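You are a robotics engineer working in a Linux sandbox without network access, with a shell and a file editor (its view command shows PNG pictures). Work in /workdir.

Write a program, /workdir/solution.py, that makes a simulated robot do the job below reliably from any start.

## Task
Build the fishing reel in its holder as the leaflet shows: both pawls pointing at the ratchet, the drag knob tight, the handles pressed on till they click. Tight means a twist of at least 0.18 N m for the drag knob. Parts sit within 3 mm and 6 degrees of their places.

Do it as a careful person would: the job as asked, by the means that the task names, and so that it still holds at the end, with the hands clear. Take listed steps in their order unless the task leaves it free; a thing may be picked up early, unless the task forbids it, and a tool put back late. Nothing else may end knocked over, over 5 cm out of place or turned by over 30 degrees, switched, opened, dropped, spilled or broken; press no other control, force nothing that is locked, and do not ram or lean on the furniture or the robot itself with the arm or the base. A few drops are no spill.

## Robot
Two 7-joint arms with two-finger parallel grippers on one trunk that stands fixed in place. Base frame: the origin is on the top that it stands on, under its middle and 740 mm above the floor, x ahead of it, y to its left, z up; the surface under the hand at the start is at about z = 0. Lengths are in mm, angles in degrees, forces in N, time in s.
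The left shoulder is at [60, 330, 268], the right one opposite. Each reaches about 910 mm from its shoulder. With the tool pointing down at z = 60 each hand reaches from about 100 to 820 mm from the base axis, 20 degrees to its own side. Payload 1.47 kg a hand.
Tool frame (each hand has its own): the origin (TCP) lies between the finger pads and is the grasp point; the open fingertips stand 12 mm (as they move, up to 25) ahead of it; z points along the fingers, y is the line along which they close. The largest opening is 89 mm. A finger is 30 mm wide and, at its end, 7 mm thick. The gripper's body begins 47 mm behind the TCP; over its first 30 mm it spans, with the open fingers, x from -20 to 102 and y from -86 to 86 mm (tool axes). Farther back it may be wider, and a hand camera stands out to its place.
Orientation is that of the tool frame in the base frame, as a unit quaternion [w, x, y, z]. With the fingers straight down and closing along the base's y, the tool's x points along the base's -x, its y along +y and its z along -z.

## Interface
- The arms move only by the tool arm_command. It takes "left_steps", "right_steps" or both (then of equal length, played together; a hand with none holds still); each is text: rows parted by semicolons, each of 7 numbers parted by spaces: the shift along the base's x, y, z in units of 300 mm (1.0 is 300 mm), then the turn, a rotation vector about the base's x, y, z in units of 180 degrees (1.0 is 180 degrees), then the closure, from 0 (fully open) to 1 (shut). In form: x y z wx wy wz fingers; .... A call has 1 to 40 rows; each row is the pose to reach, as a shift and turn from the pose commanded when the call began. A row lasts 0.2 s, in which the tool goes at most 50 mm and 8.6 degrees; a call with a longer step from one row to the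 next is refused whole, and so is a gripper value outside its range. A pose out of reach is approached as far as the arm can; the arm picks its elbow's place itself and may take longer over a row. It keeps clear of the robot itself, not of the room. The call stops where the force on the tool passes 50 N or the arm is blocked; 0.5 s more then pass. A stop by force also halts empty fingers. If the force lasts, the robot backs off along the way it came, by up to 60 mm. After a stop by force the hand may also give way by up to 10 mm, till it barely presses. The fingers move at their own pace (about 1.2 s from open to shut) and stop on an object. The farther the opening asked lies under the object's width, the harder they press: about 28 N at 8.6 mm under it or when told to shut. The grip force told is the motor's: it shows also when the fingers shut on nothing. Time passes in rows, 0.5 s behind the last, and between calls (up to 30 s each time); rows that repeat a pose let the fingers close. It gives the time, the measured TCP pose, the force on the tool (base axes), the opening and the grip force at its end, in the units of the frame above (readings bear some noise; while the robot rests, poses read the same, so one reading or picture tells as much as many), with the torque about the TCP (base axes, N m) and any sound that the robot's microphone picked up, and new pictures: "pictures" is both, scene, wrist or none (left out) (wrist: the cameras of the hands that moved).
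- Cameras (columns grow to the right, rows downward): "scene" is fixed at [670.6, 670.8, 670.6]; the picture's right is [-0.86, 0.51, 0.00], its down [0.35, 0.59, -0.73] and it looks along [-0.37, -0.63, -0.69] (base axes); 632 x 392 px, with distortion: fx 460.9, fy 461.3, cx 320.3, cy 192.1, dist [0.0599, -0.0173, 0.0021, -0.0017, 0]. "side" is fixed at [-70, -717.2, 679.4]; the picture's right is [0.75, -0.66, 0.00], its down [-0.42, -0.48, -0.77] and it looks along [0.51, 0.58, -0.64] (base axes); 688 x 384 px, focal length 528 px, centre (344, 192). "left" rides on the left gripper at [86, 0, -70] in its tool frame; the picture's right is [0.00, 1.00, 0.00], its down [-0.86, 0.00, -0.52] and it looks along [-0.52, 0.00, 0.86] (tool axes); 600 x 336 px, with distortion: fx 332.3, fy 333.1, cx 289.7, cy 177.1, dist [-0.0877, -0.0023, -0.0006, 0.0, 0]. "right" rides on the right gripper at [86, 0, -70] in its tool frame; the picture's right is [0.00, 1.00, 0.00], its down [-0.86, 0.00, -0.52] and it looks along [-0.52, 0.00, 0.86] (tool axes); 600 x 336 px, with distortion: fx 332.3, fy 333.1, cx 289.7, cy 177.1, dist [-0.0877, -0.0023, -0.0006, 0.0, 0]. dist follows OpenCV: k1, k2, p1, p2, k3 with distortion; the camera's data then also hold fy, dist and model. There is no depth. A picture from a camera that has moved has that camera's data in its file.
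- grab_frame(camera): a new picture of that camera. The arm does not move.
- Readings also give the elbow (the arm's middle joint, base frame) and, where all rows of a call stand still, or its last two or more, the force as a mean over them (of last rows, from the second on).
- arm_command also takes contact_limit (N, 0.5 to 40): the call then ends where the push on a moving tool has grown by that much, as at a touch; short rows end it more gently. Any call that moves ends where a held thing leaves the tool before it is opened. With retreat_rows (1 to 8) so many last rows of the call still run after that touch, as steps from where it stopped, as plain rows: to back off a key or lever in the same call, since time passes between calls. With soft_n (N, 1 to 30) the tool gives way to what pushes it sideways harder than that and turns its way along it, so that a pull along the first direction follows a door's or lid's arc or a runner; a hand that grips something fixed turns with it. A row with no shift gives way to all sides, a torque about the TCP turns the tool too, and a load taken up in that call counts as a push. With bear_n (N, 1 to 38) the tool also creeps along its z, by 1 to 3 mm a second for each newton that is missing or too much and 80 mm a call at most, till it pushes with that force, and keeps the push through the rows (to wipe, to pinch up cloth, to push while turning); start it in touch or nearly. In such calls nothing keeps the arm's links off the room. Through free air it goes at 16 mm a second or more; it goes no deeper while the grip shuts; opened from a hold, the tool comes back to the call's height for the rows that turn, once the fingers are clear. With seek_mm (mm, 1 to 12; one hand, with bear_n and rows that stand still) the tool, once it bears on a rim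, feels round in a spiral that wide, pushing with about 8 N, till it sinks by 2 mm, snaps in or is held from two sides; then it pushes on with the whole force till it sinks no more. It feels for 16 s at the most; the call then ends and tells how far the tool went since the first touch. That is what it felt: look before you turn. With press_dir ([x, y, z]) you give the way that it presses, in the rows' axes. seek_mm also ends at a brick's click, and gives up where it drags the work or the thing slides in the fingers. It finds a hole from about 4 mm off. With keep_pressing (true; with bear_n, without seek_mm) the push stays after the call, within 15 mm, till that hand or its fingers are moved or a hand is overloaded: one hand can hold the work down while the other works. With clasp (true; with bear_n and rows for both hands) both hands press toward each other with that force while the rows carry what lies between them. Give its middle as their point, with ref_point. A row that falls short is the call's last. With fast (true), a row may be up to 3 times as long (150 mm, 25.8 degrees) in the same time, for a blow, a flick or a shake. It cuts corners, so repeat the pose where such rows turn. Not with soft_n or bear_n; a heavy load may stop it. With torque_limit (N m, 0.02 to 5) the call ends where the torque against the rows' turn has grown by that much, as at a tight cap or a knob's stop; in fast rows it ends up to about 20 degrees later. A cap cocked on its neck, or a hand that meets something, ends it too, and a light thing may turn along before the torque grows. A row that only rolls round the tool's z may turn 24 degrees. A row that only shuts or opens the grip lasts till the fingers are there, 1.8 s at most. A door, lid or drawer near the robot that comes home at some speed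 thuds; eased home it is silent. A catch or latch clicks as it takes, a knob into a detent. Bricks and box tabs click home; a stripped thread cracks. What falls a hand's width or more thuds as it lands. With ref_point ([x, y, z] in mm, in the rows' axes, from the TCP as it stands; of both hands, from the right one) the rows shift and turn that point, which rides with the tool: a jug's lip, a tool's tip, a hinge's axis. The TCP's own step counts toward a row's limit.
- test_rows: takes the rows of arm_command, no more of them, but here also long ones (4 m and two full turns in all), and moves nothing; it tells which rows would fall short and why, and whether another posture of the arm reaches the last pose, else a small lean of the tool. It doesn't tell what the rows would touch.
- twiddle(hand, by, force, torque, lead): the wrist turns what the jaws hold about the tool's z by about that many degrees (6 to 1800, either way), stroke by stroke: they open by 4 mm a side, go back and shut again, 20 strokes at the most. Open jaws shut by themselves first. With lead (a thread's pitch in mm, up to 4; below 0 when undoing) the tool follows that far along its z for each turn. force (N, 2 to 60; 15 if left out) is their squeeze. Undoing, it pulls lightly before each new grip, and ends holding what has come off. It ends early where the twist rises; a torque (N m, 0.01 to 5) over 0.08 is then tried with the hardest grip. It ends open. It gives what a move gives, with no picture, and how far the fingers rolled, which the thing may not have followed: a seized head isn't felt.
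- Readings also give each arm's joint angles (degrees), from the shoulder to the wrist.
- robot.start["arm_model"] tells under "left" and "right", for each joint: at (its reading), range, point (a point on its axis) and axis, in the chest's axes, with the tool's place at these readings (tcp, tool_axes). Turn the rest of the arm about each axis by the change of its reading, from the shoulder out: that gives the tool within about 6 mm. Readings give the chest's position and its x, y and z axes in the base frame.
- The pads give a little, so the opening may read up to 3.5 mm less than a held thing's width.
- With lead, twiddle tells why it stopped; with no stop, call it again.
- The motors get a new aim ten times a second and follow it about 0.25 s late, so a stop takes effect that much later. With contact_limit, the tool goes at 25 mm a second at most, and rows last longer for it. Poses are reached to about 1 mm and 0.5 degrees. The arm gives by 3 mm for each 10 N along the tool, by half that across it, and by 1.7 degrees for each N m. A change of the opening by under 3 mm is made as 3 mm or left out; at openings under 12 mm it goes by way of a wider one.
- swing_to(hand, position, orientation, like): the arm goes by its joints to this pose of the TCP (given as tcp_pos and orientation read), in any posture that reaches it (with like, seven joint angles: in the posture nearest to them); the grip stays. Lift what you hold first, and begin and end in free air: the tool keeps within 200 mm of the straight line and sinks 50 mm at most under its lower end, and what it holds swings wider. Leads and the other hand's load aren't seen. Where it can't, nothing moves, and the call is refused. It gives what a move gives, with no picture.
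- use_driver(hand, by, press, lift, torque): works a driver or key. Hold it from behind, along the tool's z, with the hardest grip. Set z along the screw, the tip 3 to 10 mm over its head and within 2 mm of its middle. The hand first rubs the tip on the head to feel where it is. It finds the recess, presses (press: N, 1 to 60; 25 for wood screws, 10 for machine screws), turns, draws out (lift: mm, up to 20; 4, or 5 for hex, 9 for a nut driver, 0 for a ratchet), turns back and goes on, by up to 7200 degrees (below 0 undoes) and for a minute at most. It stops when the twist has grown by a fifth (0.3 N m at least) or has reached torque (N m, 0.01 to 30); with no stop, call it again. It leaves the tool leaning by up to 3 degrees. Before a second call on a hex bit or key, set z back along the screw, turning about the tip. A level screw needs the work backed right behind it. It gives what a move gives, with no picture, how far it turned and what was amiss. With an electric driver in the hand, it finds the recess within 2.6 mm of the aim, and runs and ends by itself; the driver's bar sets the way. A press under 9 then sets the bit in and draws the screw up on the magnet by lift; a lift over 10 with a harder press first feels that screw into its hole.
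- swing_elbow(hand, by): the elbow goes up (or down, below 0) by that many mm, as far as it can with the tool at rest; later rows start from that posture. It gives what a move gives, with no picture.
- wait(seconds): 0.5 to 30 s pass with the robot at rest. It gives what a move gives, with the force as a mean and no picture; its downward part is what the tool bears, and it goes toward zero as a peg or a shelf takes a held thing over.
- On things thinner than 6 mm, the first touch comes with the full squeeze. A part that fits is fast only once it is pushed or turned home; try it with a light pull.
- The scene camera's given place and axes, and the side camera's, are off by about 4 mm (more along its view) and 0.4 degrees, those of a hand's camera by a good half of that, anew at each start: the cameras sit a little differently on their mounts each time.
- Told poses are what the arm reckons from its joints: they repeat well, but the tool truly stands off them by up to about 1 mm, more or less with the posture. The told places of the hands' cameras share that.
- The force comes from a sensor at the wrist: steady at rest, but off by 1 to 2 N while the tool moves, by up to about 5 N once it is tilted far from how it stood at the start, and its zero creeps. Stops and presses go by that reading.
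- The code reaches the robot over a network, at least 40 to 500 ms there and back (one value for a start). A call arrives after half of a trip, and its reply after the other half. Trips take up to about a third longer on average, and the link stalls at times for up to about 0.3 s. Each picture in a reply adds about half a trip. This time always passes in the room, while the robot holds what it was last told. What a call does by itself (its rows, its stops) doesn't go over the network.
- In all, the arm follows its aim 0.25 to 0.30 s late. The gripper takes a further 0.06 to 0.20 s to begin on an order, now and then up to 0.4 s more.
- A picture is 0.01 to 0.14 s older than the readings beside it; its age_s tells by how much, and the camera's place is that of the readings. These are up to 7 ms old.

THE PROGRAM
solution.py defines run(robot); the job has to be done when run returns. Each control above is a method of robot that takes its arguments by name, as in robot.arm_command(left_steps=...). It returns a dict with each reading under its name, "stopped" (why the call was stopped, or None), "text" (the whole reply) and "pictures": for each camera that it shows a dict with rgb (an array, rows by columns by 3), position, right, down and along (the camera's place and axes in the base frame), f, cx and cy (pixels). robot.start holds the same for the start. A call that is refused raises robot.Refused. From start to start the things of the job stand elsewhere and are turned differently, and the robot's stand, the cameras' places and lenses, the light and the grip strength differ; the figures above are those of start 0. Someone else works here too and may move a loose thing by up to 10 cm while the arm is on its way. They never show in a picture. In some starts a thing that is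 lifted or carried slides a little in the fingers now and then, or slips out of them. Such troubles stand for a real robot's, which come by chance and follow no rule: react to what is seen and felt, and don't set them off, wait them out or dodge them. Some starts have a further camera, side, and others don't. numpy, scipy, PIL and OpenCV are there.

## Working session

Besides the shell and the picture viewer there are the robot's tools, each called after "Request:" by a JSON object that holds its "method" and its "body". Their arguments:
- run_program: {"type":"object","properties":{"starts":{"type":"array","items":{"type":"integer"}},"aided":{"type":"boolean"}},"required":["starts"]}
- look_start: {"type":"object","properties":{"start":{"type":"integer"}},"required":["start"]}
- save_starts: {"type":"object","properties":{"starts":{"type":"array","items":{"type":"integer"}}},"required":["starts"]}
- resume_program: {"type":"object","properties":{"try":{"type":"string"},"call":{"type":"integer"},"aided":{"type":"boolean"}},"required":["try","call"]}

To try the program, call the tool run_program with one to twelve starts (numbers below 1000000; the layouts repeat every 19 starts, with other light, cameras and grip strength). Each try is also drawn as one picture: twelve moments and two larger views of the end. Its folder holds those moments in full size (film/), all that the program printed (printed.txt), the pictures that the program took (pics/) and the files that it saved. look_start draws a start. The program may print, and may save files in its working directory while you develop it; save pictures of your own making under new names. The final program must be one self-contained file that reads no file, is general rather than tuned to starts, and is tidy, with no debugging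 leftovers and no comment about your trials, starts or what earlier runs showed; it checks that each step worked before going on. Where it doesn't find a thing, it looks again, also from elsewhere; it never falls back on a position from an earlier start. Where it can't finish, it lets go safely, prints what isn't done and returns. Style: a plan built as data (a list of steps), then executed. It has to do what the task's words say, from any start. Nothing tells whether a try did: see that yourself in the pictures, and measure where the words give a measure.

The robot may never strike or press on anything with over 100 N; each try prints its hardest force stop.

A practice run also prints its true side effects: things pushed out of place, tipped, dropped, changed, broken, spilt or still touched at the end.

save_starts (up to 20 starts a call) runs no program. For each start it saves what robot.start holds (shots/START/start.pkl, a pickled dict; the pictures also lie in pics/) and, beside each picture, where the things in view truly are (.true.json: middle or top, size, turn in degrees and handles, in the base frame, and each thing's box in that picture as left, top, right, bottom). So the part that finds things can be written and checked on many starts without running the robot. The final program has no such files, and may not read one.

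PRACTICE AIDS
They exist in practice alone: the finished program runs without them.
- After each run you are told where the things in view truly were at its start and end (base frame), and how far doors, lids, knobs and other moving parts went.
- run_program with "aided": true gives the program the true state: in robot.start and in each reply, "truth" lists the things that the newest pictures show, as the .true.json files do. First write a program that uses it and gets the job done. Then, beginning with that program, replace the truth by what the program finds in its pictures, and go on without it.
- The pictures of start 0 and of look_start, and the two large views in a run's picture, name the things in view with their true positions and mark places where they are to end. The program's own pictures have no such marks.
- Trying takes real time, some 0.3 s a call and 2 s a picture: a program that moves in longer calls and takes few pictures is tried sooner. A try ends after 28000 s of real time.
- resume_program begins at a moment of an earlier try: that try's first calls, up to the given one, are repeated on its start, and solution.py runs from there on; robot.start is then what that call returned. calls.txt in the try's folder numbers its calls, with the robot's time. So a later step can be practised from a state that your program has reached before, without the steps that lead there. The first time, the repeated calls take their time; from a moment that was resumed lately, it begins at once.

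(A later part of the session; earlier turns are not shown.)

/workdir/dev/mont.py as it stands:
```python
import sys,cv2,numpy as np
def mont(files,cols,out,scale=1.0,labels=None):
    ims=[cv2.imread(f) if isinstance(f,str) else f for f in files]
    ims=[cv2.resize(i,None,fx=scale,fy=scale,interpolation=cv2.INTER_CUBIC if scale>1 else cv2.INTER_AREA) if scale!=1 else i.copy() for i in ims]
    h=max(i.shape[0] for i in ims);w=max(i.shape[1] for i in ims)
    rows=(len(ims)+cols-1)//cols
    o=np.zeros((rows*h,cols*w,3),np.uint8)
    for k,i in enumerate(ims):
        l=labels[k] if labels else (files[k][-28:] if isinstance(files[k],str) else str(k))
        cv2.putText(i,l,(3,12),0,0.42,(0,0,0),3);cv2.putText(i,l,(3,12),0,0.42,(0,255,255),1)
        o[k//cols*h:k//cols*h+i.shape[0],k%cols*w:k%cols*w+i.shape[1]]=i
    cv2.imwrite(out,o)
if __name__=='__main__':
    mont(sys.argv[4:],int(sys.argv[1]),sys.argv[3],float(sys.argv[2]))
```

View /workdir/dev/a.png

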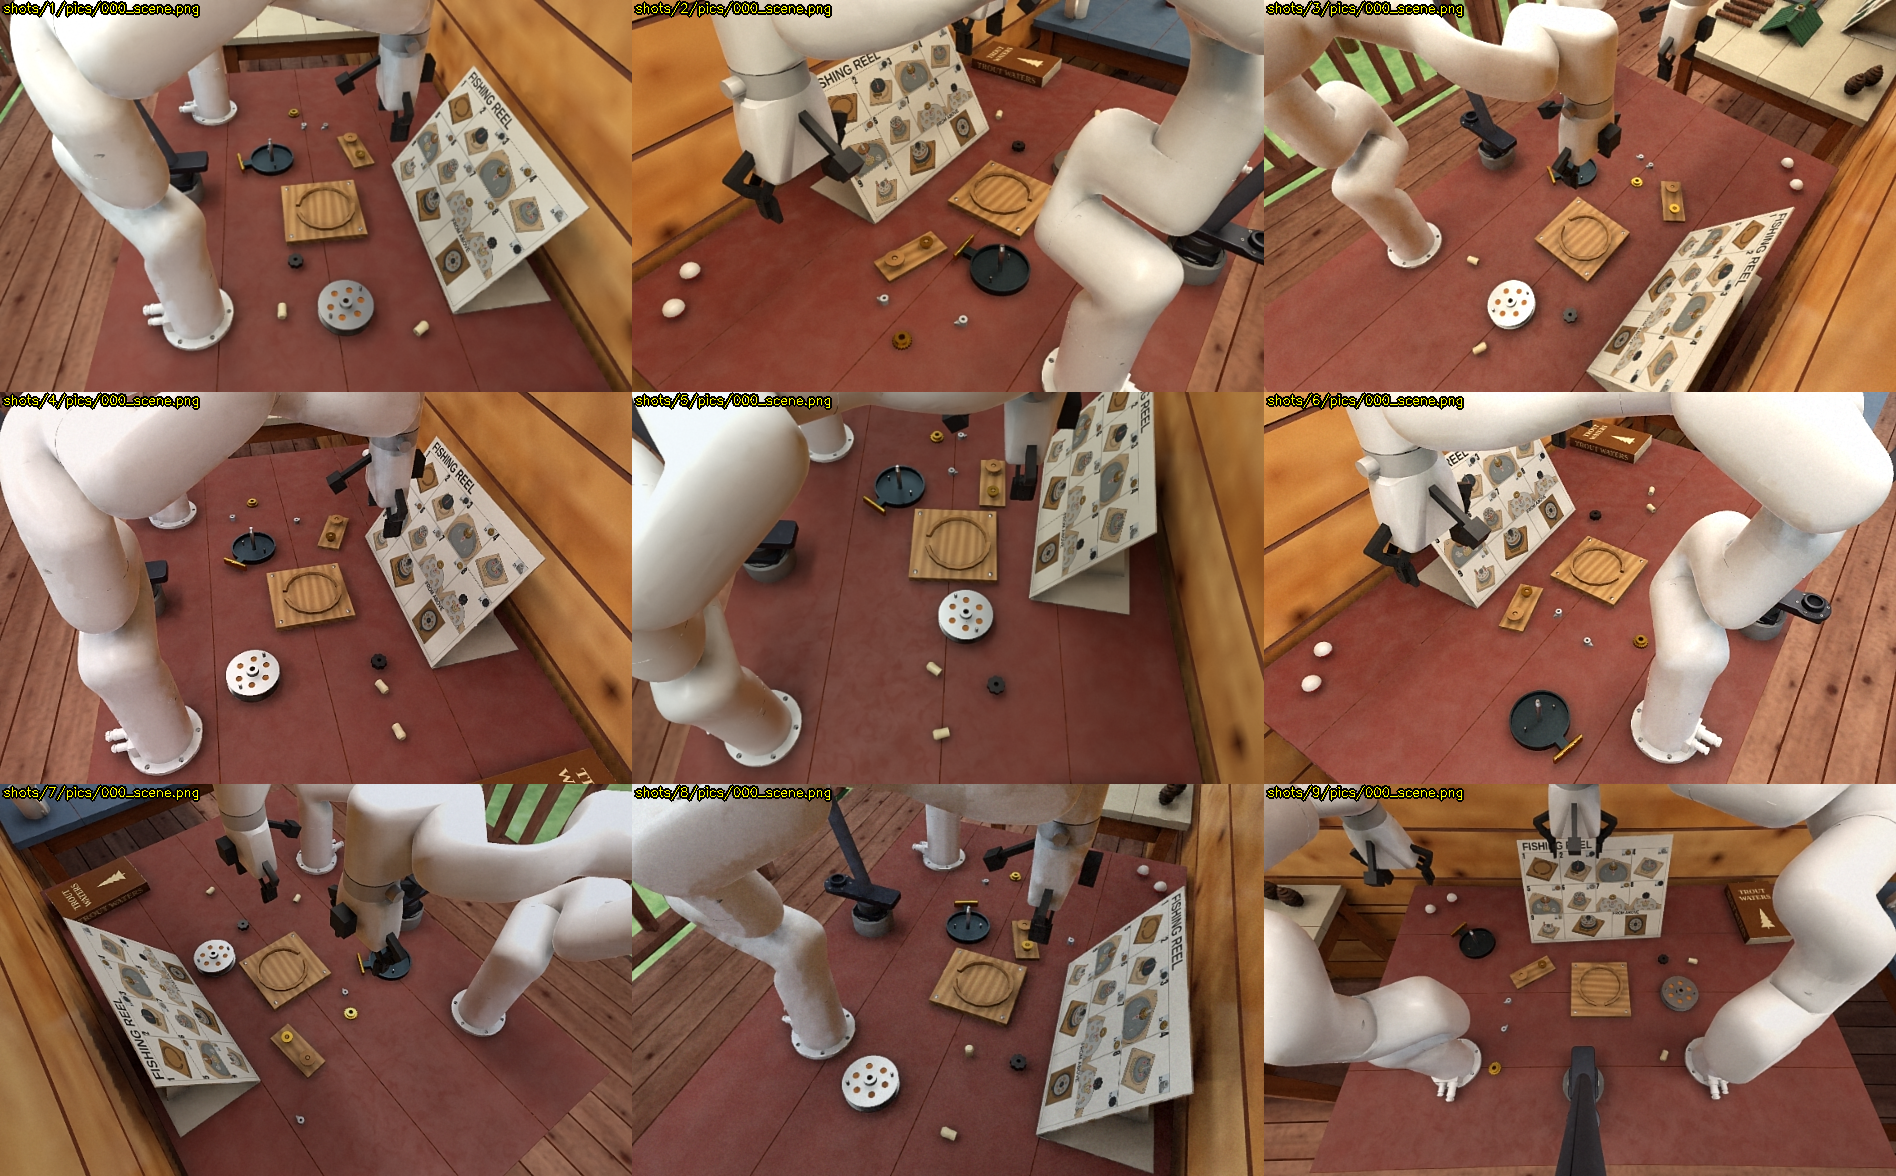

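View /workdir/dev/b.png

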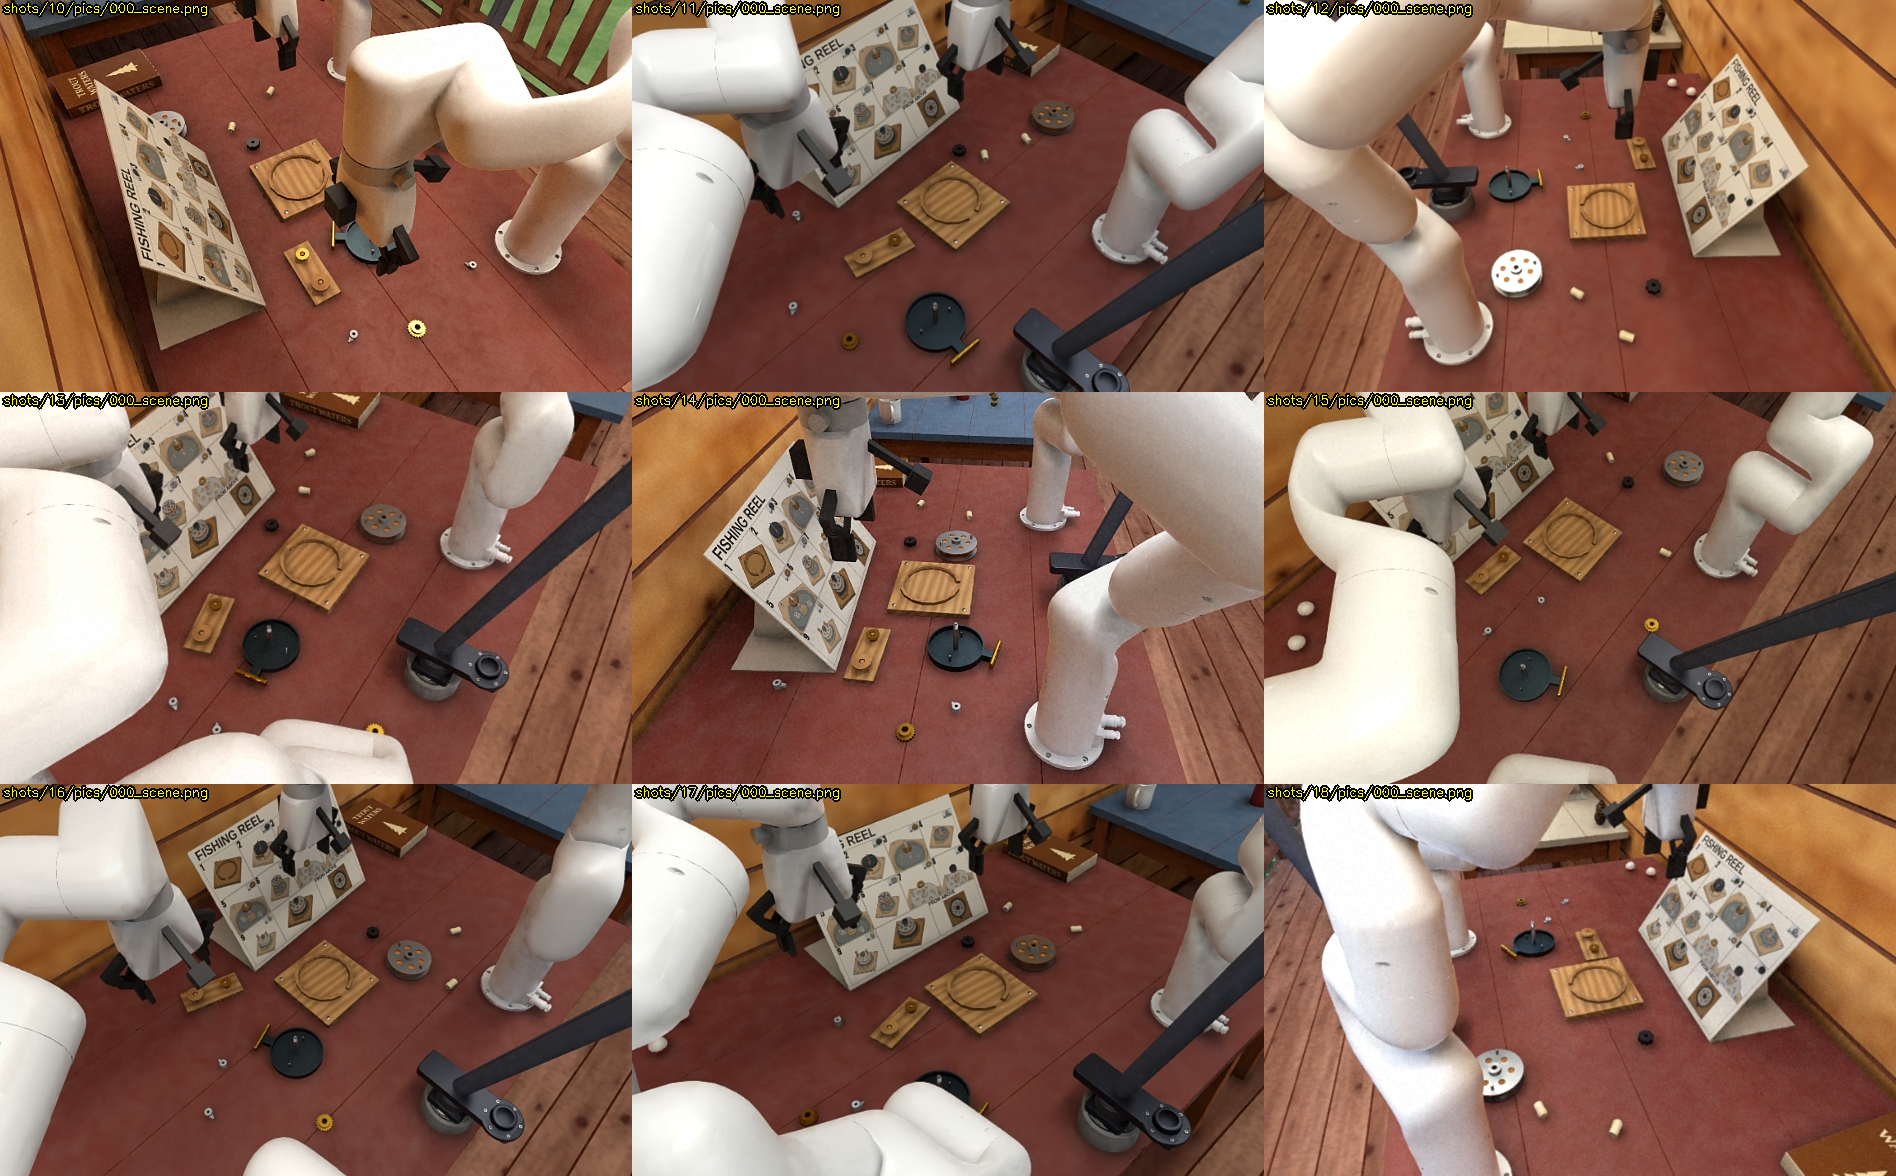

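```bash
cd /workdir; python3 - <<'E'
import json,pickle,glob
for s in range(19):
    T={}
    for f in glob.glob(f'shots/{s}/pics/*.true.json'):
        for t in json.load(open(f))['things']:
            T[(t['name'],tuple(t['centre']))]=t
    d=pickle.load(open(f'shots/{s}/start.pkl','rb'))
    P=d['pictures']
    print(s,d['left_tcp_pos'],d['right_tcp_pos'],d['left_orientation'],d['right_orientation'],d['chest position'],P['scene']['position'],P['scene']['rgb'].shape,P['left']['rgb'].shape,P['left']['f'],P['right']['f'],P['left'].get('dist'))
    print('   ','; '.join(f"{k[0].split()[-1] if 'washer' not in k[0] else k[0]} {[int(x) for x in k[1]]} y{int(t['yaw'])}"+(f" t{t['tilt']}" if t['tilt'] else '') for k,t in sorted(T.items())))
E
```

```text
0 [340.4, 192.8, 342.9] [388.5, -49.3, 288.6] [0.0, 0.001, 1.0, 0.001] [0.0, 0.001, 1.0, 0.0] [-0.1, 0.0, 267.9] [670.6 670.8 670.6] (392, 632, 3) (336, 600, 3) 332.3 332.3 [-0.0877 -0.0023 -0.0006  0.      0.    ]
    ratchet [462, 346, 7] y-123; brass washer [528, 143, 22] y-63; cork washer [497, 206, 23] y-63; knob [420, -219, 8] y-32; leaflet [667, -141, 133] y-91; board [512, 174, 12] y-63; frame [275, 171, 37] y59; handle [271, -356, 8] y-37 t88; handle [519, -404, 8] y-73 t88; spool [215, -217, 19] y-46; pawl [369, 306, 6] y28; pawl [421, 236, 6] y-69
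1 [349.8, 175.4, 358.2] [445.4, -125.9, 266.4] [0.0, -0.001, 1.0, 0.0] [0.0, 0.0, 1.0, 0.0] [-0.2, 0.0, 268.2] [ 229.4 -769.3  740.3] (392, 632, 3) (336, 600, 3) 332.3 332.3 [-0.0877 -0.0023 -0.0006  0.      0.    ]
    ratchet [286, 292, 7] y0; brass washer [438, 69, 22] y-79; cork washer [424, 138, 23] y-79; knob [246, -233, 8] y163; leaflet [615, -170, 133] y-88; board [431, 103, 12] y-79; frame [200, 90, 37] y-79; handle [212, -341, 8] y87 t88; handle [458, -406, 8] y-148 t88; spool [329, -351, 19] y37; pawl [307, 223, 6] y-116; pawl [365, 216, 6] y-147
2 [434.7, 471.1, 294.9] [461.4, 26.2, 327.8] [0.0, 0.0, 1.0, 0.0] [-0.001, -0.001, 1.0, 0.0] [0.0, -0.1, 268.0] [  7.5 743.  704.8] (392, 632, 3) (336, 600, 3) 332.3 332.3 [-0.0877 -0.0023 -0.0006  0.      0.    ]
    ratchet [326, 435, 7] y118; brass washer [415, 257, 22] y-107; cork washer [435, 324, 23] y-107; knob [433, -126, 8] y58; bobber [665, 610, 15] y-90; bobber [715, 550, 15] y-90; leaflet [631, 56, 133] y-91; board [425, 291, 12] y-107; frame [287, 222, 37] y91; handle [336, -369, 8] y-69 t88; handle [544, -218, 8] y-68 t88; spool [285, -129, 19] y-105; pawl [268, 353, 6] y47; pawl [403, 396, 6] y15
3 [359.5, 291.7, 326.6] [387.6, -56.6, 311.0] [0.0, 0.001, 1.0, 0.0] [0.0, 0.001, 1.0, 0.0] [-0.0, -0.0, 267.8] [ 677.8 -410.8  851.3] (392, 632, 3) (336, 600, 3) 332.3 332.3 [-0.0877 -0.0023 -0.0006  0.      0.    ]
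    ratchet [372, 184, 7] y-113; brass washer [504, 164, 22] y-53; cork washer [462, 220, 23] y-53; knob [475, -219, 8] y-41; leaflet [667, -71, 133] y-90; board [483, 192, 12] y-53; frame [210, 96, 37] y-30; handle [206, -269, 8] y-162 t88; handle [373, -391, 8] y-112 t88; spool [358, -285, 19] y-112; pawl [324, 266, 6] y-167; pawl [365, 256, 6] y-132
4 [434.2, 294.8, 278.2] [501.8, -108.9, 259.6] [-0.001, 0.001, 1.0, 0.0] [0.001, -0.001, 1.0, 0.0] [0.2, 0.1, 268.1] [ 253.2 -737.4  766.3] (392, 632, 3) (336, 600, 3) 332.3 332.3 [-0.0877 -0.0023 -0.0006  0.      0.    ]
    ratchet [277, 335, 7] y-5; brass washer [459, 129, 22] y-116; cork washer [489, 192, 23] y-116; knob [470, -259, 8] y39; bobber [665, 510, 15] y-90; bobber [715, 450, 15] y-90; leaflet [656, -77, 133] y-87; board [474, 161, 12] y-116; frame [252, 129, 37] y-39; handle [460, -314, 8] y110 t88; handle [462, -407, 8] y100 t88; spool [221, -240, 19] y51; pawl [219, 280, 6] y65; pawl [389, 230, 6] y45
5 [255.2, 679.8, 346.1] [460.7, -43.1, 349.5] [0.0, 0.0, 1.0, 0.001] [0.0, 0.0, 1.0, 0.0] [-0.0, -0.2, 268.1] [ 381.9 -537.1  878.3] (392, 632, 3) (336, 600, 3) 332.3 332.3 [-0.0877 -0.0023 -0.0006  0.      0.    ]
    ratchet [317, 355, 7] y88; brass washer [447, 184, 22] y-91; cork washer [448, 254, 23] y-91; knob [452, -246, 8] y-15; leaflet [641, 128, 133] y-98; board [447, 219, 12] y-91; frame [234, 188, 37] y-38; handle [340, -219, 8] y-35 t88; handle [359, -332, 8] y16 t88; spool [395, -116, 19] y-60; pawl [359, 249, 6] y0; pawl [376, 360, 6] y21
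6 [407.9, 446.0, 343.5] [463.1, 15.0, 324.1] [0.0, 0.0, 1.0, 0.0] [-0.001, 0.002, 1.0, -0.001] [-0.2, 0.0, 268.1] [-22.1 737.8 778.8] (392, 632, 3) (336, 600, 3) 332.3 332.3 [-0.0877 -0.0023 -0.0006  0.      0.    ]
    ratchet [186, 185, 7] y25; brass washer [464, 211, 22] y-73; cork washer [444, 278, 23] y-73; knob [486, -124, 8] y-50; bobber [665, 610, 15] y-90; leaflet [640, 91, 133] y-88; board [454, 245, 12] y-73; frame [246, 444, 37] y-106; handle [373, -236, 8] y155 t88; handle [409, -310, 8] y107 t88; spool [164, -141, 19] y-139; pawl [276, 247, 6] y174; pawl [376, 218, 6] y75
7 [343.0, 187.8, 351.1] [380.7, -92.1, 297.0] [0.002, 0.002, 1.0, 0.001] [0.0, 0.001, 1.0, 0.0] [-0.0, -0.1, 268.2] [628.9 462.7 886.8] (392, 632, 3) (336, 600, 3) 332.3 332.3 [-0.0877 -0.0023 -0.0006  0.      0.    ]
    ratchet [310, 150, 7] y44; brass washer [472, 116, 22] y-83; cork washer [463, 185, 23] y-83; knob [379, -239, 8] y112; leaflet [669, -50, 133] y-90; board [467, 150, 12] y-83; frame [146, 88, 37] y63; handle [205, -230, 8] y-149 t88; handle [391, -405, 8] y-154 t88; spool [496, -185, 19] y-8; pawl [284, 94, 6] y-105; pawl [551, 278, 6] y-79
8 [426.9, 177.7, 299.8] [433.7, -161.8, 298.7] [0.0, 0.002, 1.0, 0.0] [0.0, 0.001, 1.0, -0.001] [0.1, 0.1, 268.0] [ 479.9 -708.9  761.7] (392, 632, 3) (336, 600, 3) 332.3 332.3 [-0.0877 -0.0023 -0.0006  0.      0.    ]
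    ratchet [284, 317, 7] y57; brass washer [387, 46, 22] y-70; cork washer [363, 112, 23] y-70; knob [450, -259, 8] y-18; bobber [615, 460, 15] y-90; bobber [665, 400, 15] y-90; leaflet [600, -166, 133] y-87; board [375, 79, 12] y-70; frame [223, 82, 37] y-157; handle [354, -271, 13] y-80; handle [374, -435, 8] y-2 t88; spool [207, -401, 19] y33; pawl [211, 264, 6] y163; pawl [480, 118, 6] y107
9 [449.2, 417.6, 265.1] [462.7, 12.5, 334.6] [0.0, 0.0, 1.0, 0.0] [0.0, 0.001, 1.0, 0.0] [0.1, 0.2, 268.1] [-9.600e+01 -7.000e-01  7.874e+02] (392, 632, 3) (336, 600, 3) 332.3 332.3 [-0.0877 -0.0023 -0.0006  0.      0.    ]
    ratchet [45, 229, 7] y145; brass washer [345, 124, 22] y-58; cork washer [308, 183, 23] y-58; knob [367, -251, 8] y36; bobber [565, 510, 15] y-90; bobber [615, 450, 15] y-90; leaflet [541, -39, 133] y-87; board [326, 154, 12] y-58; frame [441, 348, 37] y144; handle [72, -214, 8] y-27 t88; handle [362, -341, 8] y74 t88; spool [249, -280, 19] y-100; pawl [151, 216, 6] y-29; pawl [231, 219, 6] y111
10 [451.8, 299.9, 302.1] [374.0, -114.1, 311.3] [0.0, 0.0, 1.0, 0.0] [-0.001, 0.001, 1.0, -0.001] [-0.1, 0.1, 267.9] [678.7 569.8 835.3] (392, 632, 3) (336, 600, 3) 332.3 332.3 [-0.0877 -0.0023 -0.0006  0.      0.    ]
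    ratchet [356, 358, 7] y-164; brass washer [463, 131, 22] y-90; cork washer [463, 201, 23] y-90; knob [415, -198, 8] y62; bobber [665, 510, 15] y-90; bobber [715, 450, 15] y-90; leaflet [642, -35, 133] y-96; board [463, 166, 12] y-90; frame [332, 156, 37] y58; handle [296, -348, 8] y-138 t88; handle [436, -276, 8] y56 t88; spool [579, -347, 19] y150; pawl [188, 308, 6] y-60; pawl [464, 313, 6] y22
11 [358.3, 158.4, 327.5] [347.9, -179.7, 330.4] [0.0, 0.0, 1.0, 0.0] [-0.001, 0.0, 1.0, -0.001] [-0.0, -0.1, 268.0] [-100.4  354.2  853.4] (392, 632, 3) (336, 600, 3) 332.3 332.3 [-0.0877 -0.0023 -0.0006  0.      0.    ]
    ratchet [287, 196, 7] y167; brass washer [380, 6, 22] y-103; cork washer [396, 74, 23] y-103; knob [468, -275, 8] y-113; leaflet [653, -175, 133] y-85; board [388, 40, 12] y-103; frame [190, 70, 37] y-96; handle [381, -417, 8] y159 t88; handle [415, -306, 8] y140 t88; spool [377, -517, 19] y-111; pawl [409, 229, 6] y135; pawl [580, 100, 6] y163
12 [385.3, 256.6, 341.8] [382.6, -83.4, 303.7] [0.001, 0.0, 1.0, 0.001] [0.0, 0.0, 1.0, 0.0] [0.1, -0.1, 268.0] [ 271.4 -703.4  734.4] (392, 632, 3) (336, 600, 3) 332.3 332.3 [-0.0877 -0.0023 -0.0006  0.      0.    ]
    ratchet [354, 358, 7] y71; brass washer [497, 124, 22] y-87; cork washer [493, 193, 23] y-87; knob [445, -269, 8] y157; leaflet [656, 9, 133] y-93; board [495, 159, 12] y-87; frame [148, 57, 37] y97; handle [288, -272, 8] y142 t88; handle [374, -369, 8] y-24 t88; spool [164, -217, 19] y-162; pawl [291, 243, 6] y-37; pawl [318, 113, 6] y173
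13 [400.8, 231.5, 336.8] [448.8, -112.5, 250.0] [0.0, 0.001, 1.0, 0.0] [0.0, 0.0, 1.0, 0.0] [0.2, 0.0, 268.2] [-51.  474.8 856.7] (392, 632, 3) (336, 600, 3) 332.3 332.3 [-0.0877 -0.0023 -0.0006  0.      0.    ]
    ratchet [36, 153, 7] y-26; brass washer [426, 96, 22] y-72; cork washer [405, 163, 23] y-72; knob [463, -148, 8] y-36; bobber [615, 460, 15] y-90; bobber [665, 400, 15] y-90; leaflet [614, -38, 133] y-88; board [416, 129, 12] y-72; frame [282, 121, 37] y-172; handle [464, -285, 8] y-158 t88; handle [527, -409, 8] y64 t88; spool [250, -283, 19] y43; pawl [269, 289, 6] y-47; pawl [360, 294, 6] y147
14 [380.0, 264.5, 326.6] [462.6, -14.8, 346.7] [0.0, 0.0, 1.0, 0.0] [0.0, 0.0, 1.0, 0.0] [-0.0, -0.1, 268.2] [194.3 760.4 656.8] (392, 632, 3) (336, 600, 3) 332.3 332.3 [-0.0877 -0.0023 -0.0006  0.      0.    ]
    ratchet [315, 358, 7] y4; brass washer [414, 166, 22] y-92; cork washer [417, 236, 23] y-92; knob [401, -173, 8] y179; leaflet [573, 44, 133] y-87; board [415, 201, 12] y-92; frame [237, 174, 37] y-104; handle [262, -318, 8] y100 t88; handle [405, -366, 8] y73 t88; spool [282, -161, 19] y-153; pawl [239, 302, 6] y-55; pawl [553, 286, 6] y-174
15 [374.7, 113.1, 343.9] [425.2, -182.7, 280.0] [0.0, 0.001, 1.0, 0.0] [0.0, 0.0, 1.0, 0.0] [0.0, 0.1, 268.1] [ -8.4 299.7 924.6] (392, 632, 3) (336, 600, 3) 332.3 332.3 [-0.0877 -0.0023 -0.0006  0.      0.    ]
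    ratchet [91, -78, 7] y-94; brass washer [460, -5, 22] y-94; cork washer [465, 65, 23] y-94; knob [358, -373, 8] y-173; leaflet [645, -88, 133] y-92; board [463, 30, 12] y-94; frame [227, 169, 37] y-65; handle [165, -253, 8] y3 t88; handle [445, -415, 8] y146 t88; spool [267, -496, 19] y41; pawl [326, 24, 6] y-13; pawl [369, 154, 6] y72
16 [386.5, 254.9, 311.2] [489.0, -115.9, 255.5] [0.002, -0.001, 1.0, 0.0] [0.0, 0.001, 1.0, 0.0] [0.1, -0.1, 268.0] [-46.3 391.1 844.7] (392, 632, 3) (336, 600, 3) 332.3 332.3 [-0.0877 -0.0023 -0.0006  0.      0.    ]
    ratchet [146, 185, 7] y121; brass washer [522, 118, 22] y-108; cork washer [543, 185, 23] y-108; knob [387, -239, 8] y-108; leaflet [616, -161, 133] y-87; board [532, 151, 12] y-108; frame [299, 127, 37] y111; handle [158, -243, 8] y-95 t88; handle [245, -387, 8] y-114 t88; spool [268, -228, 19] y-14; pawl [311, 323, 6] y178; pawl [378, 243, 6] y2
17 [374.7, 271.9, 337.6] [381.8, -86.9, 315.5] [0.001, 0.001, 1.0, 0.001] [0.0, 0.0, 1.0, 0.0] [-0.1, -0.1, 268.0] [-187.7  518.2  799.5] (392, 632, 3) (336, 600, 3) 332.3 332.3 [-0.0877 -0.0023 -0.0006  0.      0.    ]
    ratchet [344, 376, 7] y153; brass washer [422, 94, 22] y-75; cork washer [404, 162, 23] y-75; knob [509, -142, 8] y-158; leaflet [659, -54, 133] y-89; board [413, 128, 12] y-75; frame [209, 182, 37] y-75; handle [374, -373, 8] y-121 t88; handle [548, -315, 8] y-72 t88; spool [380, -226, 19] y-147; pawl [308, 299, 6] y-96; pawl [502, 219, 6] y-42
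18 [391.5, 507.3, 352.3] [461.5, -35.2, 344.8] [0.0, 0.001, 1.0, 0.0] [0.0, 0.0, 1.0, 0.0] [0.1, 0.1, 268.1] [ 144.5 -670.1  656.5] (392, 632, 3) (336, 600, 3) 332.3 332.3 [-0.0877 -0.0023 -0.0006  0.      0.    ]
    ratchet [270, 490, 7] y96; brass washer [407, 182, 22] y-92; cork washer [409, 252, 23] y-92; knob [421, -130, 8] y58; bobber [665, 610, 15] y-90; leaflet [644, 38, 133] y-92; board [408, 217, 12] y-92; frame [254, 257, 37] y-63; handle [186, -234, 8] y102 t88; handle [298, -301, 8] y-131 t88; spool [120, -142, 19] y-103; pawl [322, 364, 6] y-166; pawl [396, 453, 6] y171
```

Request:
{"method": "look_start", "body": {"start": 9}}

```text
clock: 0.0
left_tcp_pos: [449.2, 417.6, 265.1]
left_orientation: [0.0, 0.0, 1.0, 0.0]
left_ft_force: [0.0, 0.0, 0.0]
left_wrist_torque: [0.0, 0.0, 0.0]
left_width: 88.8
left_grip_force: 0.1
left_joint angles: [-24.8, -15.1, 10.9, 126.2, 3.1, 68.7, 164.7]
left_elbow: [39.9, 309.9, 564.0]
right_tcp_pos: [462.7, 12.5, 334.6]
right_orientation: [0.0, 0.001, 1.0, 0.0]
right_ft_force: [0.0, 0.0, 0.0]
right_wrist_torque: [0.0, 0.0, 0.0]
right_width: 88.8
right_grip_force: 0.1
right_joint angles: [30.4, 10.3, 11.3, 87.0, -2.1, 82.9, -138.1]
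right_elbow: [144.0, -268.9, 546.9]
chest position: [0.1, 0.2, 268.1]
chest axes: [[1.0, -0.0004, 0.0], [0.0004, 1.0, 0.0], [0.0, 0.0, 1.0]]
head pan, tilt: [-0.7, 62.7]
pictures: runs/002_start9/pics/000_scene.png, runs/002_start9/pics/000_right.png, runs/002_start9/pics/000_left.png, runs/002_start9/pics/000_side.png
```

View /workdir/runs/002_start9/pics/000_scene.png

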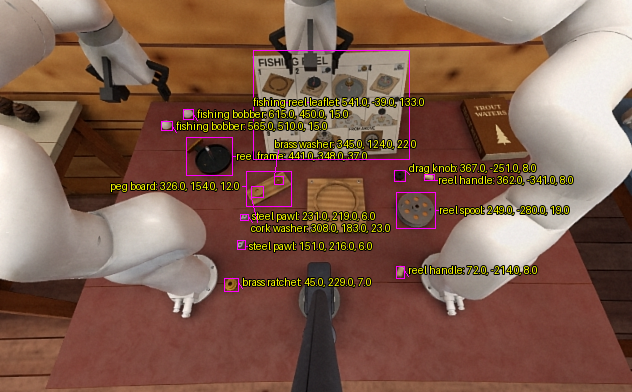

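```bash
cd /workdir; python3 dev/mont.py 3 1 dev/a.png $(for i in 0 1 2 3 4 5 6 7 8 9 10 11; do echo shots/$i/pics/000_right.png; done); python3 -c "
import pickle
d=pickle.load(open('shots/9/start.pkl','rb'));print(d.keys());print(d['text'])"
```

```text
dict_keys(['stopped', 'text', 'clock', 'left_tcp_pos', 'left_orientation', 'left_ft_force', 'left_wrist_torque', 'left_width', 'left_grip_force', 'left_joint angles', 'left_elbow', 'right_tcp_pos', 'right_orientation', 'right_ft_force', 'right_wrist_torque', 'right_width', 'right_grip_force', 'right_joint angles', 'right_elbow', 'chest position', 'chest axes', 'head pan, tilt', 'pictures', 'arm_model'])
clock: 0.0
left_tcp_pos: [449.2, 417.6, 265.1]
left_orientation: [0.0, 0.0, 1.0, 0.0]
left_ft_force: [0.0, 0.0, 0.0]
left_wrist_torque: [0.0, 0.0, 0.0]
left_width: 88.8
left_grip_force: 0.1
left_joint angles: [-24.8, -15.1, 10.9, 126.2, 3.1, 68.7, 164.7]
left_elbow: [39.9, 309.9, 564.0]
right_tcp_pos: [462.7, 12.5, 334.6]
right_orientation: [0.0, 0.001, 1.0, 0.0]
right_ft_force: [0.0, 0.0, 0.0]
right_wrist_torque: [0.0, 0.0, 0.0]
right_width: 88.8
right_grip_force: 0.1
right_joint angles: [30.4, 10.3, 11.3, 87.0, -2.1, 82.9, -138.1]
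right_elbow: [144.0, -268.9, 546.9]
chest position: [0.1, 0.2, 268.1]
chest axes: [[1.0, -0.0004, 0.0], [0.0004, 1.0, 0.0], [0.0, 0.0, 1.0]]
head pan, tilt: [-0.7, 62.7]
```

View /workdir/dev/a.png

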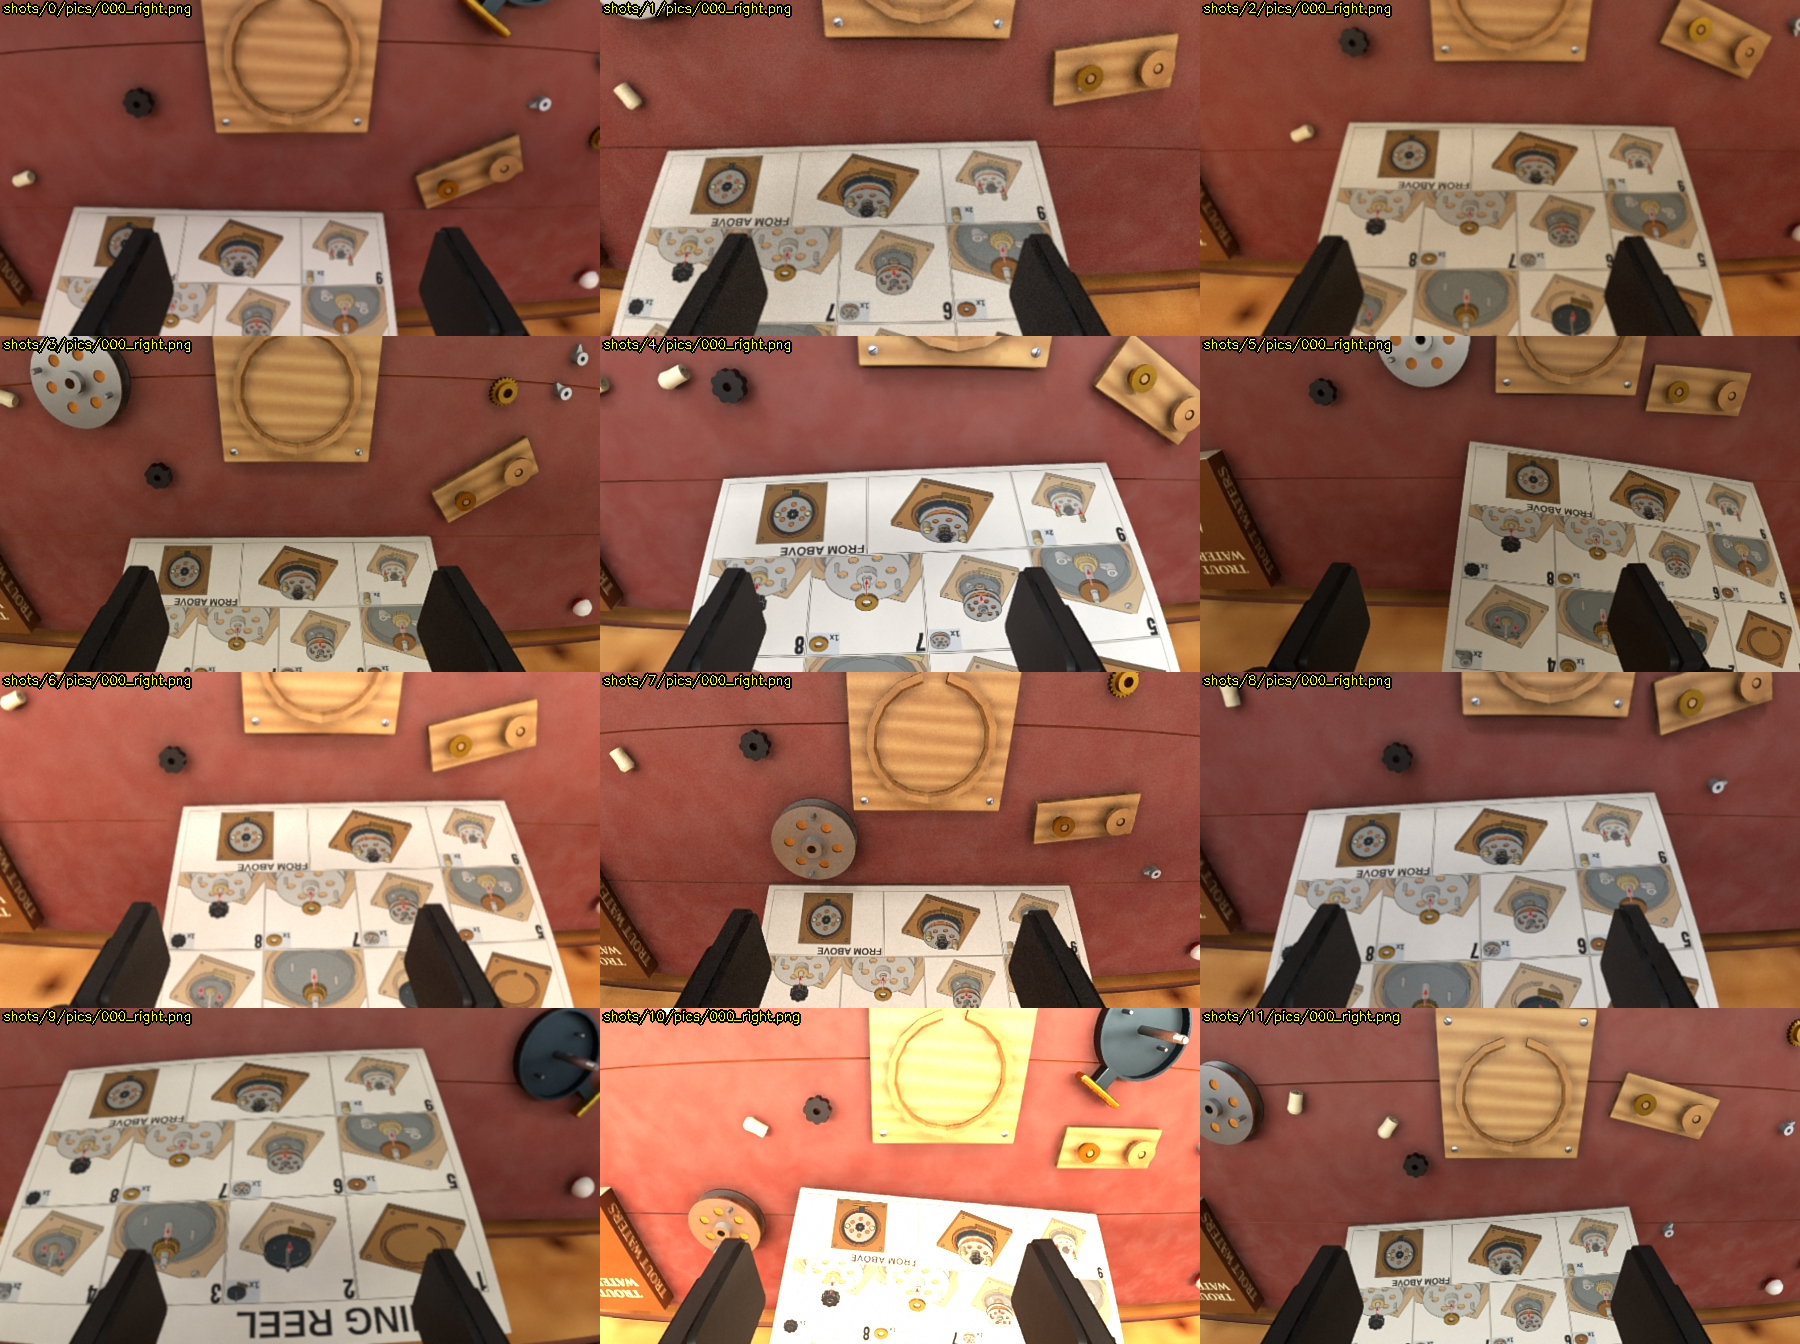

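```bash
cd /workdir; cat > dev/lib0.py <<'E'
import numpy as np, cv2, json, pickle
from scipy.spatial.transform import Rotation as Rot
def quat2R(q): return Rot.from_quat([q[1],q[2],q[3],q[0]])
def R2quat(R):
    q=R.as_quat(); return [float(q[3]),float(q[0]),float(q[1]),float(q[2])]
DOWN=Rot.from_quat([0,1,0,0])
def down(yaw=0,pitch=0):
    """pitch>0: fingers tip toward the side away from the camera"""
    return Rot.from_euler('z',yaw,degrees=True)*Rot.from_euler('y',-pitch,degrees=True)*DOWN
class Arm:
    def __init__(s,robot,side,st):
        s.robot=robot;s.side=side;s.st=st;s.grip=0.0
    @property
    def p(s): return np.array(s.st['r'][s.side+'_tcp_pos'],float)
    @property
    def R(s): return quat2R(s.st['r'][s.side+'_orientation'])
    def rd(s,k): return s.st['r'][s.side+'_'+k]
    def rows(s,rows,**kw):
        t=';'.join(' '.join('%.6f'%v for v in [*(np.array(d)/300),*(np.array(w)/180),g]) for d,w,g in rows)
        r=s.robot.arm_command(**{s.side+'_steps':t},**kw); s.st['r']=r; s.grip=rows[-1][2]
        return r
    def move(s,p=None,R=None,grip=None,step=45,astep=8,hold=0,**kw):
        d=np.zeros(3) if p is None else np.array(p,float)-s.p
        w=np.zeros(3) if R is None else (R*s.R.inv()).as_rotvec(degrees=True)
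        g=s.grip if grip is None else grip
        n=int(max(1,np.ceil(np.linalg.norm(d)/step),np.ceil(np.linalg.norm(w)/astep)))
        return s.rows([(d*k/n,w*k/n,g) for k in range(1,n+1)]+[(d,w,g)]*hold,**kw)
    def look(s):
        return s.robot.grab_frame(camera=s.side)
    def say(s,tag=''):
        r=s.st['r']
        print(tag,'t',r['clock'],s.side,'p',s.p,'q',s.rd('orientation'),'F',s.rd('ft_force'),'T',s.rd('wrist_torque'),'w',s.rd('width'),'gf',s.rd('grip_force'),'J',s.rd('joint angles'),'stop',r['stopped'])
CAM=np.array([86.,0,-70]);ALONG=np.array([-0.5171,0,0.8559])
def view(arm,target,dist,yaw=0,pitch=0,**kw):
    R=down(yaw,pitch)
    p=np.array(target,float)-R.apply(CAM+ALONG*dist)
    arm.move(p,R,**kw); arm.say('view')
    return arm.look()
def truth(r,name): return [t for t in r['truth'] if t['name']==name]
E
cat > dev/e1.py <<'E'
def run(robot):
    st={'r':robot.start}
    L=Arm(robot,'left',st);Rr=Arm(robot,'right',st)
    print(robot.start.get('truth'))
    print([m for m in dir(robot) if not m.startswith('_')])
    L.move([340,400,340])
    r=view(Rr,[650,-141,133],400,0,25); print(r.keys()); print(r['text'])
    for z,x in ((200,695),(130,650),(60,610)):
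        for y in (-10,-100,-185,-270):
            view(Rr,[x,y,z+20],200,0,25)
E
cat dev/lib0.py dev/e1.py > solution.py
```

```text
(no output)
```

Request:
{"method": "run_program", "body": {"starts": [0], "aided": true}}

```text
start 0: the program ran to its end; ended at 24 s after 27 calls; force stops 0; side effects: none; picture: runs/003_start0/film.png
truly, at the start (base frame, mm): reel frame middle [275.0, 171.0, 37.0], turned 59.0 degrees; brass ratchet middle [462.0, 346.0, 7.0], turned -123.0 degrees; steel pawl middle [369.0, 306.0, 6.0], turned 28.0 degrees; steel pawl middle [421.0, 236.0, 6.0], turned -69.0 degrees; cork washer middle [497.0, 206.0, 23.0], turned -63.0 degrees; reel spool middle [215.0, -217.0, 19.0], turned -46.0 degrees; brass washer middle [528.0, 143.0, 22.0], turned -63.0 degrees; drag knob middle [420.0, -219.0, 8.0], turned -32.0 degrees; reel handle middle [271.0, -356.0, 8.0], turned -37.0 degrees; reel handle middle [519.0, -404.0, 8.0], turned -73.0 degrees; fishing reel leaflet middle [667.0, -141.0, 133.0], turned -91.0 degrees; peg board middle [512.0, 174.0, 12.0], turned -63.0 degrees
truly, at the end (base frame, mm): reel frame middle [275.0, 171.0, 37.0], turned 59.0 degrees; brass ratchet middle [462.0, 346.0, 7.0], turned -123.0 degrees; steel pawl middle [369.0, 306.0, 6.0], turned 28.0 degrees; steel pawl middle [421.0, 236.0, 6.0], turned -69.0 degrees; cork washer middle [497.0, 206.0, 23.0], turned -63.0 degrees; reel spool middle [215.0, -217.0, 19.0], turned -46.0 degrees; brass washer middle [528.0, 143.0, 22.0], turned -63.0 degrees; drag knob middle [420.0, -219.0, 8.0], turned -32.0 degrees; reel handle middle [271.0, -356.0, 8.0], turned -37.0 degrees; reel handle middle [519.0, -404.0, 8.0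], turned -73.0 degrees; fishing reel leaflet middle [667.0, -141.0, 133.0], turned -91.0 degrees; book middle [646.0, -582.0, 17.0], turned 11.0 degrees; peg board middle [512.0, 174.0, 12.0], turned -63.0 degrees
d', 'start']
view t 3.8 right p [ 424.9 -141.1  328.8] q [0.217, -0.001, 0.976, 0.001] F [0.0, 0.1, 0.3] T [-0.03, 0.04, -0.03] w 88.8 gf 0.2 J [31.8, -29.9, 1.5, 136.0, -15.7, 53.5, -139.8] stop None
dict_keys(['stopped', 'text', 'taken', 'truth', 'pictures'])
taken
view t 6.5 right p [636.6 -10.5 305.4] q [0.217, -0.001, 0.976, 0.0] F [0.0, -0.1, 0.1] T [0.01, 0.01, -0.02] w 88.8 gf 0.0 J [30.7, 19.8, 2.5, 86.5, -17.6, 53.6, -139.2] stop None
view t 7.7 right p [635.5 -99.7 303. ] q [0.216, 0.001, 0.976, 0.001] F [0.1, 0.2, 0.1] T [-0.03, 0.04, -0.02] w 88.8 gf 0.0 J [23.4, 10.8, 1.4, 99.5, -14.2, 47.6, -147.6] stop None
view t 9.6 right p [ 637.9 -184.4  304.9] q [0.216, 0.002, 0.976, 0.0] F [-0.1, -0.2, 0.1] T [0.02, -0.01, -0.01] w 88.8 gf 0.0 J [17.1, 5.4, -1.0, 106.6, -9.6, 44.4, -158.2] stop None
view t 10.9 right p [ 636.1 -270.4  303.5] q [0.216, -0.001, 0.976, -0.001] F [-0.1, -0.1, -0.1] T [0.0, -0.01, -0.01] w 88.8 gf 0.0 J [11.2, 1.8, -4.6, 111.3, -4.1, 42.2, -171.0] stop None
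view t 13.1 right p [591.8  -9.5 234.2] q [0.215, -0.001, 0.977, -0.001] F [-0.2, 0.1, -0.3] T [-0.01, -0.03, -0.03] w 88.8 gf 0.1 J [28.6, 15.4, 6.8, 103.7, -23.7, 42.6, -130.3] stop None
view t 14.5 right p [591.4 -99.9 234.8] q [0.218, -0.001, 0.976, 0.003] F [0.0, 0.0, 0.1] T [-0.01, 0.02, -0.03] w 88.8 gf 0.1 J [21.0, 6.4, 5.0, 116.4, -19.1, 35.6, -140.7] stop None
view t 15.6 right p [ 591.4 -185.1  234. ] q [0.216, 0.001, 0.976, -0.002] F [-0.3, -0.1, -0.1] T [0.0, -0.03, -0.01] w 88.8 gf 0.2 J [15.2, 0.8, 1.7, 123.8, -13.8, 32.2, -152.8] stop None
view t 16.9 right p [ 591.6 -270.8  234.2] q [0.216, 0.001, 0.976, -0.001] F [-0.2, 0.1, 0.0] T [-0.02, -0.02, -0.03] w 88.8 gf 0.0 J [10.5, -2.6, -3.4, 128.2, -6.5, 29.7, -167.9] stop None
view t 19.8 right p [552.2 -10.7 164.6] q [0.216, 0.002, 0.976, -0.001] F [-0.3, 0.2, 0.1] T [-0.03, -0.03, -0.04] w 88.8 gf 0.1 J [32.3, 14.8, 3.9, 116.1, -30.1, 32.1, -120.6] stop None
view t 21.8 right p [551.3 -98.2 163.8] q [0.216, -0.003, 0.976, 0.0] F [-0.1, 0.0, 0.0] T [-0.02, 0.0, -0.02] w 88.8 gf 0.0 J [24.8, 6.7, 2.2, 128.1, -27.2, 25.2, -130.7] stop None
view t 22.9 right p [ 551.2 -184.8  164.6] q [0.218, 0.0, 0.976, 0.002] F [0.3, -0.4, -0.1] T [0.04, 0.05, -0.01] w 88.8 gf 0.1 J [18.1, 0.6, -1.2, 136.7, -20.8, 19.5, -144.8] stop None
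view t 24.0 right p [ 551.6 -270.3  164.2] q [0.216, 0.0, 0.976, -0.002] F [0.0, 0.2, 0.0] T [-0.03, 0.01, -0.03] w 88.8 gf 0.2 J [13.4, -2.6, -6.6, 141.3, -11.4, 16.9, -163.1] stop None
```

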